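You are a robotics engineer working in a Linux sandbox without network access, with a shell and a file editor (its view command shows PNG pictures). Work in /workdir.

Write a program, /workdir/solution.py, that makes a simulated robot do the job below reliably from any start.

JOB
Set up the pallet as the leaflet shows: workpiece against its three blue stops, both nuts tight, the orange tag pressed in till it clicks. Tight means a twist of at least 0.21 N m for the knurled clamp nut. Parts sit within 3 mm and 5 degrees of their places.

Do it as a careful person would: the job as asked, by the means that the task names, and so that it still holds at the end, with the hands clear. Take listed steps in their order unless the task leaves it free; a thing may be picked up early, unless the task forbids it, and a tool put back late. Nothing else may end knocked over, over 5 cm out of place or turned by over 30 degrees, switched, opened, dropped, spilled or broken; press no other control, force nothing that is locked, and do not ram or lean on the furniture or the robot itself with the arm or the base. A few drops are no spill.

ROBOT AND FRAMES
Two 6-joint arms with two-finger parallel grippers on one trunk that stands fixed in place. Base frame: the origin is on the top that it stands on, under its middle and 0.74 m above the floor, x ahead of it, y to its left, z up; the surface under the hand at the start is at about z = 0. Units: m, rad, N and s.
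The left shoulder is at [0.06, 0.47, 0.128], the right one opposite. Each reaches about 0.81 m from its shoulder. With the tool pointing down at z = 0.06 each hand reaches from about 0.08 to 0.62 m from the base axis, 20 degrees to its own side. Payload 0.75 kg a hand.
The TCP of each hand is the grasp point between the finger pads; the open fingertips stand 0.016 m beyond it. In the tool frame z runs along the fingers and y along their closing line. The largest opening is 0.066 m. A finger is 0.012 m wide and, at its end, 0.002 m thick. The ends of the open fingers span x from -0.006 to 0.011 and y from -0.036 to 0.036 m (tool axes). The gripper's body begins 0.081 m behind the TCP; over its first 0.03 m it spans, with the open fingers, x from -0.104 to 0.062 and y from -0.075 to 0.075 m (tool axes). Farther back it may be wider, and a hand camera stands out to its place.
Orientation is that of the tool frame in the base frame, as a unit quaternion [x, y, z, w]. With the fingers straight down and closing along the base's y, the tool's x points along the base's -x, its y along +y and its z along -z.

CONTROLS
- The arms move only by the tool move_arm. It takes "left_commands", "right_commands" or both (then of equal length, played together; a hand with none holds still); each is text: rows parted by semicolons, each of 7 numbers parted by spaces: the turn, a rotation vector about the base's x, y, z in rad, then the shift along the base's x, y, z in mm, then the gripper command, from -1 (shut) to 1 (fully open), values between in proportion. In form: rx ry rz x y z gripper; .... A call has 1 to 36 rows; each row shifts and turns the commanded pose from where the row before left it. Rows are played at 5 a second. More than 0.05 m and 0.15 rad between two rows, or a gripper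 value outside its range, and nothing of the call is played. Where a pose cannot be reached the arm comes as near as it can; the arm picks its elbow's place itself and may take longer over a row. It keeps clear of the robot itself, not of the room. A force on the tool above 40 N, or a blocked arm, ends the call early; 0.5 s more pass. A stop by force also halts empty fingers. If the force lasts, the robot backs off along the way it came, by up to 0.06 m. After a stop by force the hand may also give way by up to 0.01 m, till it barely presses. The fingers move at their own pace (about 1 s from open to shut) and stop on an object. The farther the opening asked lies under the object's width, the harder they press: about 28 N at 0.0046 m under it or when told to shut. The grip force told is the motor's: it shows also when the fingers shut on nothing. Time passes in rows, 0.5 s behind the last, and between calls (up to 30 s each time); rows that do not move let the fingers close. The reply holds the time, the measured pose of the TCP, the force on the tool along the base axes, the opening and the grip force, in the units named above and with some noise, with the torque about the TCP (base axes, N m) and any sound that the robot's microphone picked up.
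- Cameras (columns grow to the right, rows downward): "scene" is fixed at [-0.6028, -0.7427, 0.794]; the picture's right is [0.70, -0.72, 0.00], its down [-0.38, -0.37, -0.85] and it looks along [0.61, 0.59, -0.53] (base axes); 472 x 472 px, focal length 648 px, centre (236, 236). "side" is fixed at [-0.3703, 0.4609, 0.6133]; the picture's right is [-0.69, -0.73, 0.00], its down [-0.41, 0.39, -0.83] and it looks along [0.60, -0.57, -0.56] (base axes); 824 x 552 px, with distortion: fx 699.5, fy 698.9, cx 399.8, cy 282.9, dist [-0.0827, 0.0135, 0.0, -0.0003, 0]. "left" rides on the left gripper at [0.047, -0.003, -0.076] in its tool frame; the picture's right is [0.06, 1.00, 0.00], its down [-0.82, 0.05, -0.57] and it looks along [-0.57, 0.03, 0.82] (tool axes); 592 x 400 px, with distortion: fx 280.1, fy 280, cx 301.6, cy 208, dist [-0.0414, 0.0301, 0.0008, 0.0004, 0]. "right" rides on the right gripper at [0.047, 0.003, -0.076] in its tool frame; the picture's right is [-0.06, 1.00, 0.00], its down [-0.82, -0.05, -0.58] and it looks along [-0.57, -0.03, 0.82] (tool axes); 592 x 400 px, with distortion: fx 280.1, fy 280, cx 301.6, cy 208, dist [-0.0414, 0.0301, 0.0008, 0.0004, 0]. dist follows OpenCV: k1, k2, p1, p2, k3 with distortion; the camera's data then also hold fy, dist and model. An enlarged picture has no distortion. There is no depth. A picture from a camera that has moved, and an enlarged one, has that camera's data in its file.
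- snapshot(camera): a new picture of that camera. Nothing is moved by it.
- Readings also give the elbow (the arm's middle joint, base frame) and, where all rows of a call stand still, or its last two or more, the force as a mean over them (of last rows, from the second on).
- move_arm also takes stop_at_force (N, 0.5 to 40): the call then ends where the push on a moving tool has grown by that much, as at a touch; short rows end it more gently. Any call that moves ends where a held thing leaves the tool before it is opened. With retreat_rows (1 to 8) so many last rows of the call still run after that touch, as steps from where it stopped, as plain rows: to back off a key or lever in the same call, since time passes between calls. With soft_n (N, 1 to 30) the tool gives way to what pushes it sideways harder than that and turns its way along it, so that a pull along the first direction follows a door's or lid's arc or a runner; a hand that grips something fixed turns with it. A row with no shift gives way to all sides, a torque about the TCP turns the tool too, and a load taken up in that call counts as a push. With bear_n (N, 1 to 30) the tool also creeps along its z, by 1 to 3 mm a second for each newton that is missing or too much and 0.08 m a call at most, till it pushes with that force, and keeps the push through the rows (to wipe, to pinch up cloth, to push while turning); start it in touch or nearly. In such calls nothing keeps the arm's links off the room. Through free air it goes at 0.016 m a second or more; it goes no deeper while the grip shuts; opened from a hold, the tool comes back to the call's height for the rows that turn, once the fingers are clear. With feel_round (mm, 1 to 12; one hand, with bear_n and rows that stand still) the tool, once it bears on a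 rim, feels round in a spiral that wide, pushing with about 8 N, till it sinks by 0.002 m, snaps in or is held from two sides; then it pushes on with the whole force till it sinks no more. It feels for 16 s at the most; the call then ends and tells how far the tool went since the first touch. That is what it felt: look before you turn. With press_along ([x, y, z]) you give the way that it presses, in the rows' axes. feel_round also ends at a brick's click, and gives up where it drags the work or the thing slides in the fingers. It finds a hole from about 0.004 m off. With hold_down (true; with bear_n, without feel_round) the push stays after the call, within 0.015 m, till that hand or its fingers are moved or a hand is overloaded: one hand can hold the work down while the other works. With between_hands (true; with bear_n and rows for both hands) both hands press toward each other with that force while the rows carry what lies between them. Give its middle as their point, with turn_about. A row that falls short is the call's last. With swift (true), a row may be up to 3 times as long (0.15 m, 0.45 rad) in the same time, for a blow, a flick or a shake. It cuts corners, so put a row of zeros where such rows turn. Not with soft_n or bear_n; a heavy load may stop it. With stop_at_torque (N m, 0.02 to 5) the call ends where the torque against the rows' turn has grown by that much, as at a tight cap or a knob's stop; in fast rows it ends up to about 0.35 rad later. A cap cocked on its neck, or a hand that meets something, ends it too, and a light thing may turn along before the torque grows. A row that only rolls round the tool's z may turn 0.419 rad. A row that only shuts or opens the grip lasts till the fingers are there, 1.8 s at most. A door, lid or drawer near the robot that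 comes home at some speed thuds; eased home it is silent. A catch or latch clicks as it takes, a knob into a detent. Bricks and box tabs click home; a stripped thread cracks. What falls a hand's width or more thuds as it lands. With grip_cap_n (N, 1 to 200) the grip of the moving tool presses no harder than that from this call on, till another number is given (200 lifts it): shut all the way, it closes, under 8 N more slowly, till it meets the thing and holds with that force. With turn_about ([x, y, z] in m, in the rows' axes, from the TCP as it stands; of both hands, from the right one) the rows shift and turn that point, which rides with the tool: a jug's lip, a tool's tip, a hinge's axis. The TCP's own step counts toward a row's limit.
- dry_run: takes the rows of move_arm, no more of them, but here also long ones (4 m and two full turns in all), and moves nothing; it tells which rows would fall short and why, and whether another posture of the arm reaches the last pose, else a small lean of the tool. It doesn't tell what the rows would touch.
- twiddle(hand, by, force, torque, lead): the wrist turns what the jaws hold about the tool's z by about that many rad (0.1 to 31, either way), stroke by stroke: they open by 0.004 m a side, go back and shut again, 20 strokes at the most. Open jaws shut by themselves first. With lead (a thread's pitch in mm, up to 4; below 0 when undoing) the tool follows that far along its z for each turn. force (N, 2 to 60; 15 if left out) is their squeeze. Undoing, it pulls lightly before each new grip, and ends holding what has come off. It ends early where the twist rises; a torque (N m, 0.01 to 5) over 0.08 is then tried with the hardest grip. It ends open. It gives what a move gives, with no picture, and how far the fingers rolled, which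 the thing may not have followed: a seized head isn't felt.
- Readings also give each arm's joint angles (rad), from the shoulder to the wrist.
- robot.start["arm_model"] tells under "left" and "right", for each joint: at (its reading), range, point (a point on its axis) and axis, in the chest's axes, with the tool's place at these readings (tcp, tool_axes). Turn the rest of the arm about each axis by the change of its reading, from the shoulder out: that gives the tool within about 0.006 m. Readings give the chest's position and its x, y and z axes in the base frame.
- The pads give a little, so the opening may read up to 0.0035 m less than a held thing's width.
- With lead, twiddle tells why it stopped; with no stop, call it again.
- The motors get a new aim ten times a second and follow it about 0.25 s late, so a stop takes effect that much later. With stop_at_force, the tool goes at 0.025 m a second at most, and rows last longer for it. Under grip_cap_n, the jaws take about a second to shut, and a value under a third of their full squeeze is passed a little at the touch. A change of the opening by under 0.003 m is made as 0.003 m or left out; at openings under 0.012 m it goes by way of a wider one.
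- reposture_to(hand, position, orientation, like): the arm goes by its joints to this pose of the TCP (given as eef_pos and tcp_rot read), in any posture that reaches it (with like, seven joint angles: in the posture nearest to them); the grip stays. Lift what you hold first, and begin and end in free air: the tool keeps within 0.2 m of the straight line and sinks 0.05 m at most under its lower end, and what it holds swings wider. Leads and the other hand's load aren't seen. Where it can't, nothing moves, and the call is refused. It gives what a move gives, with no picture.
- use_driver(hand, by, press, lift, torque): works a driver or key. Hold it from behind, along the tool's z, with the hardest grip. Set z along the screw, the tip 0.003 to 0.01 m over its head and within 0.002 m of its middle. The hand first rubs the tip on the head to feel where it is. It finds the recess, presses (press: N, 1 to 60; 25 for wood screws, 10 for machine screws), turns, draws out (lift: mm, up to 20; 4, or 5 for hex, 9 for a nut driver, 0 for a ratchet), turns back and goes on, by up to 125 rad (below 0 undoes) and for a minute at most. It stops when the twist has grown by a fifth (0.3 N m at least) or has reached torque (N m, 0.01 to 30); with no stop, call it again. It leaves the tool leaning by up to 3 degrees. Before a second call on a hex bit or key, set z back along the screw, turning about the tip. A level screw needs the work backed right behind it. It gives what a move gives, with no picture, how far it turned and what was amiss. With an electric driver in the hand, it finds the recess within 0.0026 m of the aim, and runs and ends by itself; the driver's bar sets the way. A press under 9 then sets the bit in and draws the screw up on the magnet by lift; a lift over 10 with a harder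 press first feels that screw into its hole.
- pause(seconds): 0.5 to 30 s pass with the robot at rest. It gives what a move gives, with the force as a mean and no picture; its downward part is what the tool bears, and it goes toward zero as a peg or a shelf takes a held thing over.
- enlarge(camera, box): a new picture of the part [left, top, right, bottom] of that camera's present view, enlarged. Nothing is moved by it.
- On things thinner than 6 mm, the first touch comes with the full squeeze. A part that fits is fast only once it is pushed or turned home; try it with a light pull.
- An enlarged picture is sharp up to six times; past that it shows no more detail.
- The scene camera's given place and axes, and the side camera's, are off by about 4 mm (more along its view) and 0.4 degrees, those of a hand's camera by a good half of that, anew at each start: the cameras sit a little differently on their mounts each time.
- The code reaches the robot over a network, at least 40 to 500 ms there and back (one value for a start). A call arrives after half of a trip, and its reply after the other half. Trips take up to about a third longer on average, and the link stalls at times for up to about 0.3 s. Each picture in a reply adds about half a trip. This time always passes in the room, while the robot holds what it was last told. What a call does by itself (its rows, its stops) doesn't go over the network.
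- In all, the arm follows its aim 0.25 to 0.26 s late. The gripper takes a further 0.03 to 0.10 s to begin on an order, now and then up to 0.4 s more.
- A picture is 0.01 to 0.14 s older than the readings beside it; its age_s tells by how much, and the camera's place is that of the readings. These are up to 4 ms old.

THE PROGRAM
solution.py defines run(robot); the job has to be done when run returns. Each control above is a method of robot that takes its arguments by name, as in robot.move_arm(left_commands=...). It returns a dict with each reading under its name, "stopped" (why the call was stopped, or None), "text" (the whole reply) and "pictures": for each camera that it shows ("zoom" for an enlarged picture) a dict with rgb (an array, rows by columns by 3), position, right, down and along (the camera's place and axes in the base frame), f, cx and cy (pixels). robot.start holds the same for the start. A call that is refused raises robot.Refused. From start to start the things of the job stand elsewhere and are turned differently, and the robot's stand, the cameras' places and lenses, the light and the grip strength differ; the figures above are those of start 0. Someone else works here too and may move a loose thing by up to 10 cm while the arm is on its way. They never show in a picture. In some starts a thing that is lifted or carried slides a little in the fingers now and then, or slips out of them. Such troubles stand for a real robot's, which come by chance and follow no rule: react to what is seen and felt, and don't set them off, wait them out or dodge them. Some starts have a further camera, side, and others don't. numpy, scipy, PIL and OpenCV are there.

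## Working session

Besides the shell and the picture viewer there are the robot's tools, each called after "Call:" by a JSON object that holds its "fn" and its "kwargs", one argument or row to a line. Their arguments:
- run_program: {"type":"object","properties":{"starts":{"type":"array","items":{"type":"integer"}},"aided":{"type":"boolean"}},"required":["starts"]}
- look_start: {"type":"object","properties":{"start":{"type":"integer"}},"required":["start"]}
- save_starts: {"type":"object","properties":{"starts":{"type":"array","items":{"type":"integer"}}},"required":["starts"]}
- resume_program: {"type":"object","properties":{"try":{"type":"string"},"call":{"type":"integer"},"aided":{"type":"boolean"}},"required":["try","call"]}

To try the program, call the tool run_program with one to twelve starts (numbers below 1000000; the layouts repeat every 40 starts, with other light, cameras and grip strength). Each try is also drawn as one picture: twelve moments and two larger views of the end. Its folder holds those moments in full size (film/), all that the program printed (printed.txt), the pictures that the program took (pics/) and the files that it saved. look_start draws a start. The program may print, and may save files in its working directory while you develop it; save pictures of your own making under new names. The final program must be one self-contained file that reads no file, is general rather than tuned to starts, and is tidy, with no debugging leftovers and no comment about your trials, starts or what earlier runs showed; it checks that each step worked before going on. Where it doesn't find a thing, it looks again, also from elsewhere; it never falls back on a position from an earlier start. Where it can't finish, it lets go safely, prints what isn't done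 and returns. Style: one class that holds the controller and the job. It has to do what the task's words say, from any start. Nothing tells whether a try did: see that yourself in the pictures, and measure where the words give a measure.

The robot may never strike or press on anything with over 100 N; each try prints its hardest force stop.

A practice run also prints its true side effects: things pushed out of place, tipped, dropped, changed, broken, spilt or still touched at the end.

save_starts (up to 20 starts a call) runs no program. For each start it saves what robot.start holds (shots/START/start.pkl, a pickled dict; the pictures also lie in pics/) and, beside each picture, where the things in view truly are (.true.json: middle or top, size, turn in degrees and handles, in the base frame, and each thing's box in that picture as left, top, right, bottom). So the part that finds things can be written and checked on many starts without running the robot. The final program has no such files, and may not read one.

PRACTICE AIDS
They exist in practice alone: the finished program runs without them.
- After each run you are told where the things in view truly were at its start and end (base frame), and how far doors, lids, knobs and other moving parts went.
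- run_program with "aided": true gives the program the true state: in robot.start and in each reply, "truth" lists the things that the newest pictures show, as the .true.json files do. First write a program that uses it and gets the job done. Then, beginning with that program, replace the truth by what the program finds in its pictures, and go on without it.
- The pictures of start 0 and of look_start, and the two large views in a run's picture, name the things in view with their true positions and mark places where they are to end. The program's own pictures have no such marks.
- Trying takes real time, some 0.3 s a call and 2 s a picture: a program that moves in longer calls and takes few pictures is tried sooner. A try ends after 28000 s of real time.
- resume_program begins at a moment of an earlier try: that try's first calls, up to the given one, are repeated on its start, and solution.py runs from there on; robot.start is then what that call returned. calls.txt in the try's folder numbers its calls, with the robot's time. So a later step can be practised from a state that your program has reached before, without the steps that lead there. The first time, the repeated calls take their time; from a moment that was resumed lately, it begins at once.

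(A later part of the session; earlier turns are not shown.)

Call:
{"fn": "run_program", "kwargs": {
  "starts": [3,12,13,14,16,19,20,21,22,24,25,26]
}}

```text
start 3: the program ran to its end; ended at 1102 s after 770 calls; force stops 0; side effects: none; picture: runs/036_start3/film.png
truly, at the start (base frame, m): grid pallet middle [0.145, -0.04, 0.047], turned -90.0 degrees; rest pad middle [0.106, 0.221, 0.022], turned -90.0 degrees; rest pad middle [0.106, 0.175, 0.022], turned -90.0 degrees; rest pad middle [0.106, 0.129, 0.022], turned -90.0 degrees; stop pin middle [0.168, 0.255, 0.022], turned 176.0 degrees; stop pin middle [0.23, 0.098, 0.022], turned 161.0 degrees; stop pin middle [0.186, 0.089, 0.018], turned 50.0 degrees; heel post middle [0.28, 0.134, 0.03], turned 109.0 degrees; heel post middle [0.244, 0.175, 0.038], turned -90.0 degrees; datum ball middle [0.152, 0.221, 0.031], turned -90.0 degrees; datum ball middle [0.073, 0.145, 0.022], turned -98.0 degrees; aluminium workpiece middle [0.257, -0.279, 0.025], turned -97.0 degrees; strap clamp middle [0.161, -0.247, 0.019], turned -97.0 degrees; thick washer middle [0.096, -0.207, 0.023], turned -97.0 degrees; strap clamp middle [0.156, -0.287, 0.019], turned -97.0 degrees; thick washer middle [0.084, -0.31, 0.023], turned -97.0 degrees
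truly, at the end (base frame, m): grid pallet middle [0.145, -0.04, 0.047], turned -90.0 degrees; rest pad middle [0.145, -0.07, 0.025], turned 16.0 degrees; rest pad middle [0.145, -0.01, 0.025], turned 178.0 degrees; rest pad middle [0.175, -0.04, 0.026], turned 178.0 degrees; stop pin middle [0.205, -0.07, 0.035], turned 56.0 degrees; stop pin middle [0.205, -0.01, 0.035], turned 113.0 degrees; stop pin middle [0.175, 0.021, 0.035], turned 11.0 degrees; heel post middle [0.085, -0.07, 0.042], turned 134.0 degrees; heel post middle [0.085, -0.01, 0.042], turned 12.0 degrees; datum ball middle [0.085, 0.05, 0.035], turned -16.0 degrees; datum ball middle [0.205, -0.13, 0.035], turned 178.0 degrees; aluminium workpiece middle [0.168, -0.037, 0.05], turned -90.0 degrees; strap clamp middle [0.114, -0.07, 0.068], turned -90.0 degrees; thick washer middle [0.115, -0.07, 0.077], turned 55.0 degrees; strap clamp middle [0.114, -0.01, 0.068], turned -90.0 degrees; thick washer middle [0.115, -0.01, 0.077], turned -175.0 degrees
The pallet is set up.

start 12: the program ran to its end; ended at 1201 s after 847 calls; force stops 0; side effects: none; picture: runs/036_start12/film.png
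truly, at the start (base frame, m): grid pallet middle [0.145, -0.04, 0.047], turned -90.0 degrees; rest pad middle [0.106, 0.221, 0.022], turned -90.0 degrees; rest pad middle [0.106, 0.175, 0.022], turned -90.0 degrees; rest pad middle [0.03, 0.176, 0.013], turned -5.0 degrees; stop pin middle [0.278, 0.246, 0.022], turned -127.0 degrees; stop pin middle [0.198, 0.175, 0.031], turned -90.0 degrees; stop pin middle [0.245, 0.073, 0.008], turned 179.0 degrees; heel post middle [0.306, 0.208, 0.009], turned -88.0 degrees; heel post middle [0.244, 0.175, 0.038], turned -90.0 degrees; datum ball middle [0.152, 0.221, 0.031], turned -90.0 degrees; datum ball middle [0.152, 0.175, 0.031], turned -90.0 degrees; aluminium workpiece middle [0.258, -0.295, 0.025], turned -103.0 degrees; strap clamp middle [0.166, -0.252, 0.019], turned -103.0 degrees; thick washer middle [0.106, -0.205, 0.023], turned -103.0 degrees; strap clamp middle [0.157, -0.291, 0.019], turned -103.0 degrees; thick washer middle [0.082, -0.306, 0.023], turned -103.0 degrees
truly, at the end (base frame, m): grid pallet middle [0.145, -0.04, 0.047], turned -90.0 degrees; rest pad middle [0.145, -0.01, 0.025], turned 10.0 degrees; rest pad middle [0.175, -0.04, 0.026], turned 163.0 degrees; rest pad middle [0.145, -0.07, 0.025], turned -28.0 degrees; stop pin middle [0.205, -0.07, 0.035], turned -57.0 degrees; stop pin middle [0.205, -0.01, 0.035], turned 11.0 degrees; stop pin middle [0.175, 0.02, 0.035], turned -124.0 degrees; heel post middle [0.085, -0.01, 0.042], turned 96.0 degrees; heel post middle [0.085, -0.07, 0.042], turned -180.0 degrees; datum ball middle [0.085, 0.05, 0.035], turned 128.0 degrees; datum ball middle [0.205, -0.13, 0.035], turned 134.0 degrees; aluminium workpiece middle [0.168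, -0.038, 0.05], turned -90.0 degrees; strap clamp middle [0.114, -0.07, 0.068], turned -90.0 degrees; thick washer middle [0.115, -0.07, 0.077], turned 20.0 degrees; strap clamp middle [0.114, -0.01, 0.068], turned -90.0 degrees; thick washer middle [0.115, -0.009, 0.077], turned 114.0 degrees
datum ball: left arm: stopped in row 5 (left hand): the held thing left the tool; the commanded pose is now the measured one
datum ball: the datum ball has slipped out
strap: right arm: stopped in row 5 (right hand): the held thing left the tool; the commanded pose is now the measured one
strap: the strap has slipped out
The pallet is set up.

start 13: the program ran to its end; ended at 1428 s after 803 calls; force stops 0; side effects: none; picture: runs/036_start13/film.png
truly, at the start (base frame, m): grid pallet middle [0.145, -0.04, 0.047], turned -90.0 degrees; rest pad middle [0.106, 0.221, 0.022], turned -90.0 degrees; rest pad middle [0.106, 0.175, 0.022], turned -90.0 degrees; rest pad middle [0.106, 0.129, 0.022], turned -90.0 degrees; stop pin middle [0.198, 0.221, 0.031], turned -90.0 degrees; stop pin middle [0.198, 0.175, 0.031], turned -90.0 degrees; stop pin middle [0.255, 0.077, 0.008], turned 177.0 degrees; heel post middle [0.25, 0.252, 0.03], turned 126.0 degrees; heel post middle [0.201, 0.098, 0.03], turned 27.0 degrees; datum ball middle [0.07, 0.223, 0.022], turned 8.0 degrees; datum ball middle [0.152, 0.175, 0.031], turned -90.0 degrees; aluminium workpiece middle [0.2, -0.242, 0.025], turned -86.0 degrees; strap clamp middle [0.1, -0.229, 0.019], turned -86.0 degrees; thick washer middle [0.029, -0.202, 0.023], turned -86.0 degrees; strap clamp middle [0.103, -0.269, 0.019], turned -86.0 degrees; thick washer middle [0.036, -0.306, 0.023],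 turned -86.0 degrees
truly, at the end (base frame, m): grid pallet middle [0.145, -0.04, 0.047], turned -90.0 degrees; rest pad middle [0.145, -0.07, 0.025], turned 20.0 degrees; rest pad middle [0.145, -0.01, 0.025], turned -169.0 degrees; rest pad middle [0.175, -0.04, 0.026], turned 75.0 degrees; stop pin middle [0.205, -0.07, 0.035], turned 56.0 degrees; stop pin middle [0.205, -0.01, 0.035], turned 33.0 degrees; stop pin middle [0.175, 0.02, 0.035], turned -12.0 degrees; heel post middle [0.085, -0.01, 0.042], turned 169.0 degrees; heel post middle [0.085, -0.07, 0.042], turned -146.0 degrees; datum ball middle [0.205, -0.13, 0.035], turned -83.0 degrees; datum ball middle [0.085, 0.05, 0.035], turned 1.0 degrees; aluminium workpiece middle [0.168, -0.037, 0.05], turned -90.0 degrees; strap clamp middle [0.114, -0.07, 0.068], turned -91.0 degrees; thick washer middle [0.115, -0.069, 0.077], turned 43.0 degrees; strap clamp middle [0.114, -0.01, 0.068], turned -90.0 degrees; thick washer middle [0.115, -0.01, 0.077], turned -146.0 degrees
The pallet is set up.

start 14: the program ran to its end; ended at 1157 s after 821 calls; force stops 0; side effects: none; picture: runs/036_start14/film.png
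truly, at the start (base frame, m): grid pallet middle [0.196, -0.031, 0.047], turned 11.0 degrees; rest pad middle [0.126, 0.213, 0.022], turned -93.0 degrees; rest pad middle [0.124, 0.167, 0.022], turned -93.0 degrees; rest pad middle [0.122, 0.121, 0.022], turned -93.0 degrees; stop pin middle [0.215, 0.255, 0.022], turned -57.0 degrees; stop pin middle [0.216, 0.163, 0.031], turned -93.0 degrees; stop pin middle [0.214, 0.117, 0.031], turned -93.0 degrees; heel post middle [0.179, 0.253, 0.03], turned -44.0 degrees; heel post middle [0.262, 0.16, 0.038], turned -93.0 degrees; datum ball middle [0.252, 0.255, 0.022], turned -8.0 degrees; datum ball middle [0.17, 0.165, 0.031], turned -93.0 degrees; aluminium workpiece middle [0.223, -0.3, 0.025], turned -112.0 degrees; strap clamp middle [0.139, -0.245, 0.019], turned -112.0 degrees; thick washer middle [0.086, -0.19, 0.023], turned -112.0 degrees; strap clamp middle [0.124, -0.283, 0.019], turned -112.0 degrees; thick washer middle [0.048, -0.287, 0.023], turned -112.0 degrees
truly, at the end (base frame, m): grid pallet middle [0.196, -0.031, 0.047], turned 11.0 degrees; rest pad middle [0.225, -0.026, 0.025], turned 52.0 degrees; rest pad middle [0.167, -0.037, 0.025], turned -74.0 degrees; rest pad middle [0.19, -0.002, 0.026], turned 175.0 degrees; stop pin middle [0.131, -0.013, 0.035], turned -1.0 degrees; stop pin middle [0.214, 0.034, 0.035], turned -82.0 degrees; stop pin middle [0.155, 0.022, 0.035], turned -136.0 degrees; heel post middle [0.178, -0.096, 0.042], turned 135.0 degrees; heel post middle [0.237, -0.084, 0.042], turned -47.0 degrees; datum ball middle [0.273, 0.045, 0.035], turned 55.0 degrees; datum ball middle [0.119, -0.107, 0.035], turned 104.0 degrees; aluminium workpiece middle [0.189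, -0.009, 0.05], turned 10.0 degrees; strap clamp middle [0.231, -0.056, 0.068], turned 11.0 degrees; thick washer middle [0.231, -0.055, 0.077], turned -163.0 degrees; strap clamp middle [0.172, -0.067, 0.068], turned 10.0 degrees; thick washer middle [0.173, -0.066, 0.077], turned -104.0 degrees
rest pad: the rest pad won't go in
rest pad: the rest pad won't go in
The pallet is set up.

start 16: the program ran to its end; ended at 1262 s after 806 calls; force stops 0; side effects: none; picture: runs/036_start16/film.png
truly, at the start (base frame, m): grid pallet middle [0.145, -0.04, 0.047], turned -90.0 degrees; rest pad middle [0.106, 0.221, 0.022], turned -90.0 degrees; rest pad middle [0.106, 0.175, 0.022], turned -90.0 degrees; rest pad middle [0.106, 0.129, 0.022], turned -90.0 degrees; stop pin middle [0.207, 0.254, 0.022], turned 101.0 degrees; stop pin middle [0.198, 0.175, 0.031], turned -90.0 degrees; stop pin middle [0.198, 0.129, 0.031], turned -90.0 degrees; heel post middle [0.227, 0.097, 0.03], turned -121.0 degrees; heel post middle [0.244, 0.175, 0.038], turned -90.0 degrees; datum ball middle [0.071, 0.228, 0.022], turned 0.0 degrees; datum ball middle [0.152, 0.175, 0.031], turned -90.0 degrees; aluminium workpiece middle [0.257, -0.253, 0.025], turned -80.0 degrees; strap clamp middle [0.156, -0.25, 0.019], turned -80.0 degrees; thick washer middle [0.083, -0.231, 0.023], turned -80.0 degrees; strap clamp middle [0.163, -0.29, 0.019], turned -80.0 degrees; thick washer middle [0.101, -0.333, 0.023], turned -80.0 degrees
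truly, at the end (base frame, m): grid pallet middle [0.145, -0.04, 0.047], turned -90.0 degrees; rest pad middle [0.145, -0.07, 0.025], turned 167.0 degrees; rest pad middle [0.145, -0.01, 0.025], turned 156.0 degrees; rest pad middle [0.175, -0.04, 0.026], turned 75.0 degrees; stop pin middle [0.175, 0.02, 0.035], turned -175.0 degrees; stop pin middle [0.205, -0.07, 0.035], turned 33.0 degrees; stop pin middle [0.205, -0.01, 0.035], turned 146.0 degrees; heel post middle [0.085, -0.01, 0.042], turned -11.0 degrees; heel post middle [0.085, -0.07, 0.042], turned 107.0 degrees; datum ball middle [0.085, 0.05, 0.035], turned 120.0 degrees; datum ball middle [0.205, -0.13, 0.035], turned 135.0 degrees; aluminium workpiece middle [0.168, -0.038, 0.05], turned -90.0 degrees; strap clamp middle [0.114, -0.01, 0.068], turned -90.0 degrees; thick washer middle [0.115, -0.069, 0.077], turned -178.0 degrees; strap clamp middle [0.114, -0.07, 0.068], turned -90.0 degrees; thick washer middle [0.115, -0.01, 0.077], turned -156.0 degrees
The pallet is set up.

start 19: the program ran to its end; ended at 1530 s after 821 calls; force stops 0; side effects: none; picture: runs/036_start19/film.png
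truly, at the start (base frame, m): grid pallet middle [0.145, -0.04, 0.047], turned -90.0 degrees; rest pad middle [0.106, 0.221, 0.022], turned -90.0 degrees; rest pad middle [0.106, 0.175, 0.022], turned -90.0 degrees; rest pad middle [0.106, 0.129, 0.022], turned -90.0 degrees; stop pin middle [0.168, 0.253, 0.022], turned -111.0 degrees; stop pin middle [0.21, 0.097, 0.022], turned -167.0 degrees; stop pin middle [0.245, 0.098, 0.022], turned -163.0 degrees; heel post middle [0.265, 0.282, 0.009], turned 175.0 degrees; heel post middle [0.244, 0.175, 0.038], turned -90.0 degrees; datum ball middle [0.152, 0.221, 0.031], turned -90.0 degrees; datum ball middle [0.152, 0.175, 0.031], turned -90.0 degrees; aluminium workpiece middle [0.247, -0.256, 0.025], turned -94.0 degrees; strap clamp middle [0.149, -0.229, 0.019], turned -94.0 degrees; thick washer middle [0.083, -0.192, 0.023], turned -94.0 degrees; strap clamp middle [0.146, -0.269, 0.019], turned -94.0 degrees; thick washer middle [0.075, -0.296, 0.023], turned -94.0 degrees
truly, at the end (base frame, m): grid pallet middle [0.145, -0.04, 0.047], turned -90.0 degrees; rest pad middle [0.145, -0.07, 0.025], turned 164.0 degrees; rest pad middle [0.145, -0.01, 0.025], turned -169.0 degrees; rest pad middle [0.175, -0.04, 0.026], turned 91.0 degrees; stop pin middle [0.175, 0.02, 0.035], turned -39.0 degrees; stop pin middle [0.205, -0.01, 0.035], turned 123.0 degrees; stop pin middle [0.205, -0.07, 0.035], turned 23.0 degrees; heel post middle [0.085, -0.01, 0.042], turned -76.0 degrees; heel post middle [0.085, -0.07, 0.042], turned -174.0 degrees; datum ball middle [0.085, 0.05, 0.035], turned -80.0 degrees; datum ball middle [0.205, -0.13, 0.035], turned 126.0 degrees; aluminium workpiece middle [0.168,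 -0.038, 0.05], turned -90.0 degrees; strap clamp middle [0.114, -0.01, 0.068], turned -90.0 degrees; thick washer middle [0.115, -0.069, 0.077], turned -21.0 degrees; strap clamp middle [0.114, -0.069, 0.068], turned -90.0 degrees; thick washer middle [0.115, -0.009, 0.077], turned 164.0 degrees
workpiece: right arm: stopped in row 6 (right hand): the held thing left the tool; the commanded pose is now the measured one
workpiece: the workpiece has slipped out
nut: the nut is not where it was
The pallet is set up.

start 20: the program ran to its end; ended at 1242 s after 749 calls; force stops 0; side effects: none; picture: runs/036_start20/film.png
truly, at the start (base frame, m): grid pallet middle [0.145, -0.04, 0.047], turned -90.0 degrees; rest pad middle [0.077, 0.239, 0.022], turned -84.0 degrees; rest pad middle [0.082, 0.193, 0.022], turned -84.0 degrees; rest pad middle [0.087, 0.148, 0.022], turned -84.0 degrees; stop pin middle [0.168, 0.249, 0.031], turned -84.0 degrees; stop pin middle [0.173, 0.203, 0.031], turned -84.0 degrees; stop pin middle [0.199, 0.1, 0.022], turned 131.0 degrees; heel post middle [0.278, 0.164, 0.03], turned 120.0 degrees; heel post middle [0.219, 0.208, 0.038], turned -84.0 degrees; datum ball middle [0.274, 0.111, 0.022], turned -1.0 degrees; datum ball middle [0.127, 0.198, 0.031], turned -84.0 degrees; aluminium workpiece middle [0.262, -0.259, 0.025], turned -84.0 degrees; strap clamp middle [0.161, -0.251, 0.019], turned -84.0 degrees; thick washer middle [0.089, -0.226, 0.023], turned -84.0 degrees; strap clamp middle [0.166, -0.29, 0.019], turned -84.0 degrees; thick washer middle [0.101, -0.33, 0.023], turned -84.0 degrees
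truly, at the end (base frame, m): grid pallet middle [0.145, -0.04, 0.047], turned -90.0 degrees; rest pad middle [0.145, -0.07, 0.025], turned 170.0 degrees; rest pad middle [0.145, -0.01, 0.025], turned -172.0 degrees; rest pad middle [0.175, -0.04, 0.026], turned 61.0 degrees; stop pin middle [0.175, 0.02, 0.035], turned -59.0 degrees; stop pin middle [0.205, -0.07, 0.035], turned 56.0 degrees; stop pin middle [0.205, -0.01, 0.035], turned 28.0 degrees; heel post middle [0.085, -0.07, 0.042], turned 33.0 degrees; heel post middle [0.085, -0.01, 0.042], turned 157.0 degrees; datum ball middle [0.205, -0.13, 0.035], turned 105.0 degrees; datum ball middle [0.085, 0.05, 0.035], turned 133.0 degrees; aluminium workpiece middle [0.168, -0.038, 0.05], turned -90.0 degrees; strap clamp middle [0.114, -0.07, 0.068], turned -90.0 degrees; thick washer middle [0.115, -0.07, 0.077], turned -167.0 degrees; strap clamp middle [0.114, -0.01, 0.068], turned -90.0 degrees; thick washer middle [0.115, -0.009, 0.077], turned 166.0 degrees
datum ball: something is in the way of the left hand
The pallet is set up.

start 21: the program ran to its end; ended at 1184 s after 750 calls; force stops 0; side effects: none; picture: runs/036_start21/film.png
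truly, at the start (base frame, m): grid pallet middle [0.145, -0.04, 0.047], turned -90.0 degrees; rest pad middle [0.087, 0.234, 0.022], turned -84.0 degrees; rest pad middle [0.092, 0.188, 0.022], turned -84.0 degrees; rest pad middle [0.097, 0.142, 0.022], turned -84.0 degrees; stop pin middle [0.28, 0.228, 0.022], turned 161.0 degrees; stop pin middle [0.229, 0.107, 0.008], turned 6.0 degrees; stop pin middle [0.188, 0.152, 0.031], turned -84.0 degrees; heel post middle [0.28, 0.173, 0.03], turned -56.0 degrees; heel post middle [0.229, 0.203, 0.038], turned -84.0 degrees; datum ball middle [0.133, 0.239, 0.031], turned -84.0 degrees; datum ball middle [0.137, 0.193, 0.031], turned -84.0 degrees; aluminium workpiece middle [0.259, -0.253, 0.025], turned -79.0 degrees; strap clamp middle [0.158, -0.252, 0.019], turned -79.0 degrees; thick washer middle [0.084, -0.234, 0.023], turned -79.0 degrees; strap clamp middle [0.165, -0.291, 0.019], turned -79.0 degrees; thick washer middle [0.104, -0.336, 0.023], turned -79.0 degrees
truly, at the end (base frame, m): grid pallet middle [0.145, -0.04, 0.047], turned -90.0 degrees; rest pad middle [0.145, -0.07, 0.025], turned 163.0 degrees; rest pad middle [0.145, -0.01, 0.025], turned -179.0 degrees; rest pad middle [0.175, -0.04, 0.026], turned 133.0 degrees; stop pin middle [0.205, -0.07, 0.035], turned -12.0 degrees; stop pin middle [0.175, 0.02, 0.035], turned -57.0 degrees; stop pin middle [0.205, -0.01, 0.035], turned 28.0 degrees; heel post middle [0.085, -0.07, 0.042], turned 134.0 degrees; heel post middle [0.085, -0.01, 0.042], turned -24.0 degrees; datum ball middle [0.085, 0.05, 0.035], turned -18.0 degrees; datum ball middle [0.205, -0.13, 0.035], turned 48.0 degrees; aluminium workpiece middle [0.168, -0.037,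 0.05], turned -90.0 degrees; strap clamp middle [0.114, -0.07, 0.068], turned -90.0 degrees; thick washer middle [0.115, -0.07, 0.077], turned -172.0 degrees; strap clamp middle [0.114, -0.01, 0.068], turned -90.0 degrees; thick washer middle [0.115, -0.01, 0.077], turned -137.0 degrees
washer: the washer has swung in the fingers
The pallet is set up.

start 22: the program ran to its end; ended at 1512 s after 903 calls; force stops 0; side effects: none; picture: runs/036_start22/film.png
truly, at the start (base frame, m): grid pallet middle [0.145, -0.04, 0.047], turned -90.0 degrees; rest pad middle [0.071, 0.255, 0.013], turned 110.0 degrees; rest pad middle [0.106, 0.175, 0.022], turned -90.0 degrees; rest pad middle [0.106, 0.129, 0.022], turned -90.0 degrees; stop pin middle [0.097, 0.095, 0.022], turned -117.0 degrees; stop pin middle [0.198, 0.175, 0.031], turned -90.0 degrees; stop pin middle [0.198, 0.129, 0.031], turned -90.0 degrees; heel post middle [0.212, 0.095, 0.03], turned -175.0 degrees; heel post middle [0.244, 0.175, 0.038], turned -90.0 degrees; datum ball middle [0.163, 0.096, 0.022], turned 153.0 degrees; datum ball middle [0.24, 0.058, 0.008], turned 10.0 degrees; aluminium workpiece middle [0.256, -0.262, 0.025], turned -85.0 degrees; strap clamp middle [0.156, -0.25, 0.019], turned -85.0 degrees; thick washer middle [0.084, -0.224, 0.023], turned -85.0 degrees; strap clamp middle [0.159, -0.29, 0.019], turned -85.0 degrees; thick washer middle [0.093, -0.328, 0.023], turned -85.0 degrees
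truly, at the end (base frame, m): grid pallet middle [0.145, -0.04, 0.047], turned -90.0 degrees; rest pad middle [0.145, -0.07, 0.025], turned -132.0 degrees; rest pad middle [0.145, -0.01, 0.025], turned -171.0 degrees; rest pad middle [0.175, -0.04, 0.026], turned 80.0 degrees; stop pin middle [0.175, 0.021, 0.035], turned -102.0 degrees; stop pin middle [0.205, -0.07, 0.035], turned 52.0 degrees; stop pin middle [0.205, -0.01, 0.035], turned 33.0 degrees; heel post middle [0.085, -0.01, 0.042], turned -86.0 degrees; heel post middle [0.085, -0.07, 0.042], turned -170.0 degrees; datum ball middle [0.205, -0.13, 0.035], turned 3.0 degrees; datum ball middle [0.085, 0.05, 0.035], turned 11.0 degrees; aluminium workpiece middle [0.168, -0.037, 0.05], turned -90.0 degrees; strap clamp middle [0.114, -0.01, 0.068], turned -90.0 degrees; thick washer middle [0.116, -0.07, 0.077], turned -175.0 degrees; strap clamp middle [0.114, -0.07, 0.068], turned -90.0 degrees; thick washer middle [0.115, -0.01, 0.077], turned -174.0 degrees
datum ball: the datum ball is not where it was
datum ball: the datum ball is not where it was
datum ball: the datum ball is not where it was
The pallet is set up.

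start 24: the program ran to its end; ended at 656 s after 383 calls; force stops 0; side effects: none; picture: runs/036_start24/film.png
truly, at the start (base frame, m): grid pallet middle [0.145, -0.04, 0.047], turned -90.0 degrees; rest pad middle [0.106, 0.221, 0.022], turned -90.0 degrees; rest pad middle [0.106, 0.175, 0.022], turned -90.0 degrees; rest pad middle [0.11, 0.09, 0.01], turned 180.0 degrees; stop pin middle [0.198, 0.221, 0.031], turned -90.0 degrees; stop pin middle [0.198, 0.175, 0.031], turned -90.0 degrees; stop pin middle [0.198, 0.129, 0.031], turned -90.0 degrees; heel post middle [0.311, 0.24, 0.009], turned -90.0 degrees; heel post middle [0.244, 0.175, 0.038], turned -90.0 degrees; datum ball middle [0.152, 0.221, 0.031], turned -90.0 degrees; datum ball middle [0.152, 0.175, 0.031], turned -90.0 degrees; aluminium workpiece middle [0.254, -0.29, 0.025], turned -101.0 degrees; strap clamp middle [0.161, -0.252, 0.019], turned -101.0 degrees; thick washer middle [0.099, -0.208, 0.023], turned -101.0 degrees; strap clamp middle [0.153, -0.291, 0.019], turned -101.0 degrees; thick washer middle [0.08, -0.31, 0.023], turned -101.0 degrees
truly, at the end (base frame, m): grid pallet middle [0.145, -0.04, 0.047], turned -90.0 degrees; rest pad middle [0.295, -0.008, 0.013], turned -179.0 degrees; rest pad middle [0.175, -0.04, 0.025], turned 79.0 degrees; rest pad middle [0.29, -0.119, 0.013], turned -36.0 degrees; stop pin middle [0.198, 0.221, 0.031], turned -90.0 degrees; stop pin middle [0.198, 0.175, 0.031], turned -90.0 degrees; stop pin middle [0.198, 0.129, 0.031], turned -90.0 degrees; heel post middle [0.311, 0.24, 0.009], turned -90.0 degrees; heel post middle [0.244, 0.175, 0.038], turned -90.0 degrees; datum ball middle [0.152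, 0.221, 0.031], turned -90.0 degrees; datum ball middle [0.152, 0.175, 0.031], turned -90.0 degrees; aluminium workpiece middle [0.254, -0.29, 0.025], turned -101.0 degrees; strap clamp middle [0.161, -0.252, 0.019], turned -101.0 degrees; thick washer middle [0.099, -0.208, 0.023], turned -101.0 degrees; strap clamp middle [0.153, -0.291, 0.019], turned -101.0 degrees; thick washer middle [0.08, -0.31, 0.023], turned -101.0 degrees
rest pad: left arm: stopped in row 5 (left hand): the held thing left the tool; the commanded pose is now the measured one
rest pad: the rest pad has slipped out
rest pad: something is in the way of the left hand
rest pad: something is in the way of the left hand
rest pad: something is in the way of the right hand
rest pad: something is in the way of the right hand
rest pad: something is in the way of the right hand
rest pad: something is in the way of the right hand
rest pad: something is in the way of the right hand
rest pad: something is in the way of the right hand
rest pad: something is in the way of the right hand
rest pad: something is in the way of the right hand
rest pad: something is in the way of the right hand
rest pad: something is in the way of the right hand
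rest pad: something is in the way of the right hand
Not done: rest pad, rest pad, rest pad, stop pin, stop pin, stop pin, datum ball, datum ball, heel post, heel post, workpiece, strap, strap, washer, washer, nut, nut, tag

start 25: the program ran to its end; ended at 1080 s after 801 calls; force stops 0; side effects: none; picture: runs/036_start25/film.png
truly, at the start (base frame, m): grid pallet middle [0.145, -0.04, 0.047], turned -90.0 degrees; rest pad middle [0.106, 0.221, 0.022], turned -90.0 degrees; rest pad middle [0.106, 0.175, 0.022], turned -90.0 degrees; rest pad middle [0.106, 0.129, 0.022], turned -90.0 degrees; stop pin middle [0.305, 0.242, 0.008], turned -91.0 degrees; stop pin middle [0.226, 0.098, 0.022], turned -147.0 degrees; stop pin middle [0.198, 0.129, 0.031], turned -90.0 degrees; heel post middle [0.267, 0.097, 0.03], turned 103.0 degrees; heel post middle [0.244, 0.175, 0.038], turned -90.0 degrees; datum ball middle [0.129, 0.254, 0.022], turned 91.0 degrees; datum ball middle [0.152, 0.175, 0.031], turned -90.0 degrees; aluminium workpiece middle [0.178, -0.232, 0.025], turned -77.0 degrees; strap clamp middle [0.083, -0.245, 0.019], turned -87.0 degrees; thick washer middle [0.012, -0.217, 0.023], turned -87.0 degrees; strap clamp middle [0.085, -0.285, 0.019], turned -87.0 degrees; thick washer middle [0.018, -0.321, 0.023], turned -87.0 degrees
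truly, at the end (base frame, m): grid pallet middle [0.145, -0.04, 0.047], turned -90.0 degrees; rest pad middle [0.145, -0.07, 0.025], turned 169.0 degrees; rest pad middle [0.145, -0.01, 0.025], turned 174.0 degrees; rest pad middle [0.175, -0.04, 0.026], turned 48.0 degrees; stop pin middle [0.175, 0.021, 0.035], turned -34.0 degrees; stop pin middle [0.205, -0.07, 0.035], turned 56.0 degrees; stop pin middle [0.205, -0.01, 0.035], turned -12.0 degrees; heel post middle [0.085, -0.07, 0.042], turned -129.0 degrees; heel post middle [0.085, -0.01, 0.042], turned 21.0 degrees; datum ball middle [0.085, 0.05, 0.035], turned 142.0 degrees; datum ball middle [0.205, -0.13, 0.035], turned 42.0 degrees; aluminium workpiece middle [0.168, -0.037, 0.05], turned -90.0 degrees; strap clamp middle [0.114, -0.07, 0.068], turned -90.0 degrees; thick washer middle [0.115, -0.07, 0.077], turned 3.0 degrees; strap clamp middle [0.114, -0.01, 0.068], turned -90.0 degrees; thick washer middle [0.114, -0.01, 0.077], turned 119.0 degrees
The pallet is set up.

start 26: the program ran to its end; ended at 1421 s after 906 calls; force stops 0; side effects: none; picture: runs/036_start26/film.png
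truly, at the start (base frame, m): grid pallet middle [0.145, -0.04, 0.047], turned -90.0 degrees; rest pad middle [0.106, 0.221, 0.022], turned -90.0 degrees; rest pad middle [0.106, 0.175, 0.022], turned -90.0 degrees; rest pad middle [0.025, 0.119, 0.013], turned -87.0 degrees; stop pin middle [0.114, 0.255, 0.022], turned 15.0 degrees; stop pin middle [0.22, 0.097, 0.022], turned 90.0 degrees; stop pin middle [0.198, 0.129, 0.031], turned -90.0 degrees; heel post middle [0.278, 0.182, 0.03], turned 161.0 degrees; heel post middle [0.244, 0.175, 0.038], turned -90.0 degrees; datum ball middle [0.297, 0.233, 0.008], turned 86.0 degrees; datum ball middle [0.152, 0.175, 0.031], turned -90.0 degrees; aluminium workpiece middle [0.183, -0.259, 0.025], turned -103.0 degrees; strap clamp middle [0.091, -0.23, 0.019], turned -89.0 degrees; thick washer middle [0.021, -0.199, 0.023], turned -89.0 degrees; strap clamp middle [0.092, -0.27, 0.019], turned -89.0 degrees; thick washer middle [0.023, -0.303, 0.023], turned -89.0 degrees
truly, at the end (base frame, m): grid pallet middle [0.145, -0.04, 0.047], turned -90.0 degrees; rest pad middle [0.145, -0.01, 0.025], turned 14.0 degrees; rest pad middle [0.175, -0.04, 0.026], turned 53.0 degrees; rest pad middle [0.145, -0.07, 0.025], turned 52.0 degrees; stop pin middle [0.175, 0.02, 0.035], turned 107.0 degrees; stop pin middle [0.205, -0.07, 0.035], turned -57.0 degrees; stop pin middle [0.205, -0.01, 0.035], turned 146.0 degrees; heel post middle [0.085, -0.01, 0.042], turned -146.0 degrees; heel post middle [0.085, -0.07, 0.042], turned 93.0 degrees; datum ball middle [0.085, 0.05, 0.035], turned 22.0 degrees; datum ball middle [0.205, -0.13, 0.035], turned 52.0 degrees; aluminium workpiece middle [0.168, -0.038, 0.05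], turned -90.0 degrees; strap clamp middle [0.114, -0.07, 0.068], turned -91.0 degrees; thick washer middle [0.115, -0.07, 0.077], turned 19.0 degrees; strap clamp middle [0.114, -0.01, 0.068], turned -90.0 degrees; thick washer middle [0.115, -0.01, 0.077], turned -170.0 degrees
nut: right arm: stopped in row 4 (right hand): the held thing left the tool; the commanded pose is now the measured one
nut: the nut has slipped out
The pallet is set up.
```

```bash
cd /workdir; ls; wc -l src/*.py; ls runs | tail -15
```

```text
dev
pics
runs
shots
solution.py
src
start0
   203 src/m1_geom.py
   177 src/m2_shapes.py
   136 src/m3_things.py
   268 src/m4_sight.py
   118 src/m5_room.py
   174 src/m6_find.py
   396 src/m8_job.py
   548 src/m9_steps.py
  2020 total
035_start6
035_start8
035_start9
036_start12
036_start13
036_start14
036_start16
036_start19
036_start20
036_start21
036_start22
036_start24
036_start25
036_start26
036_start3
```

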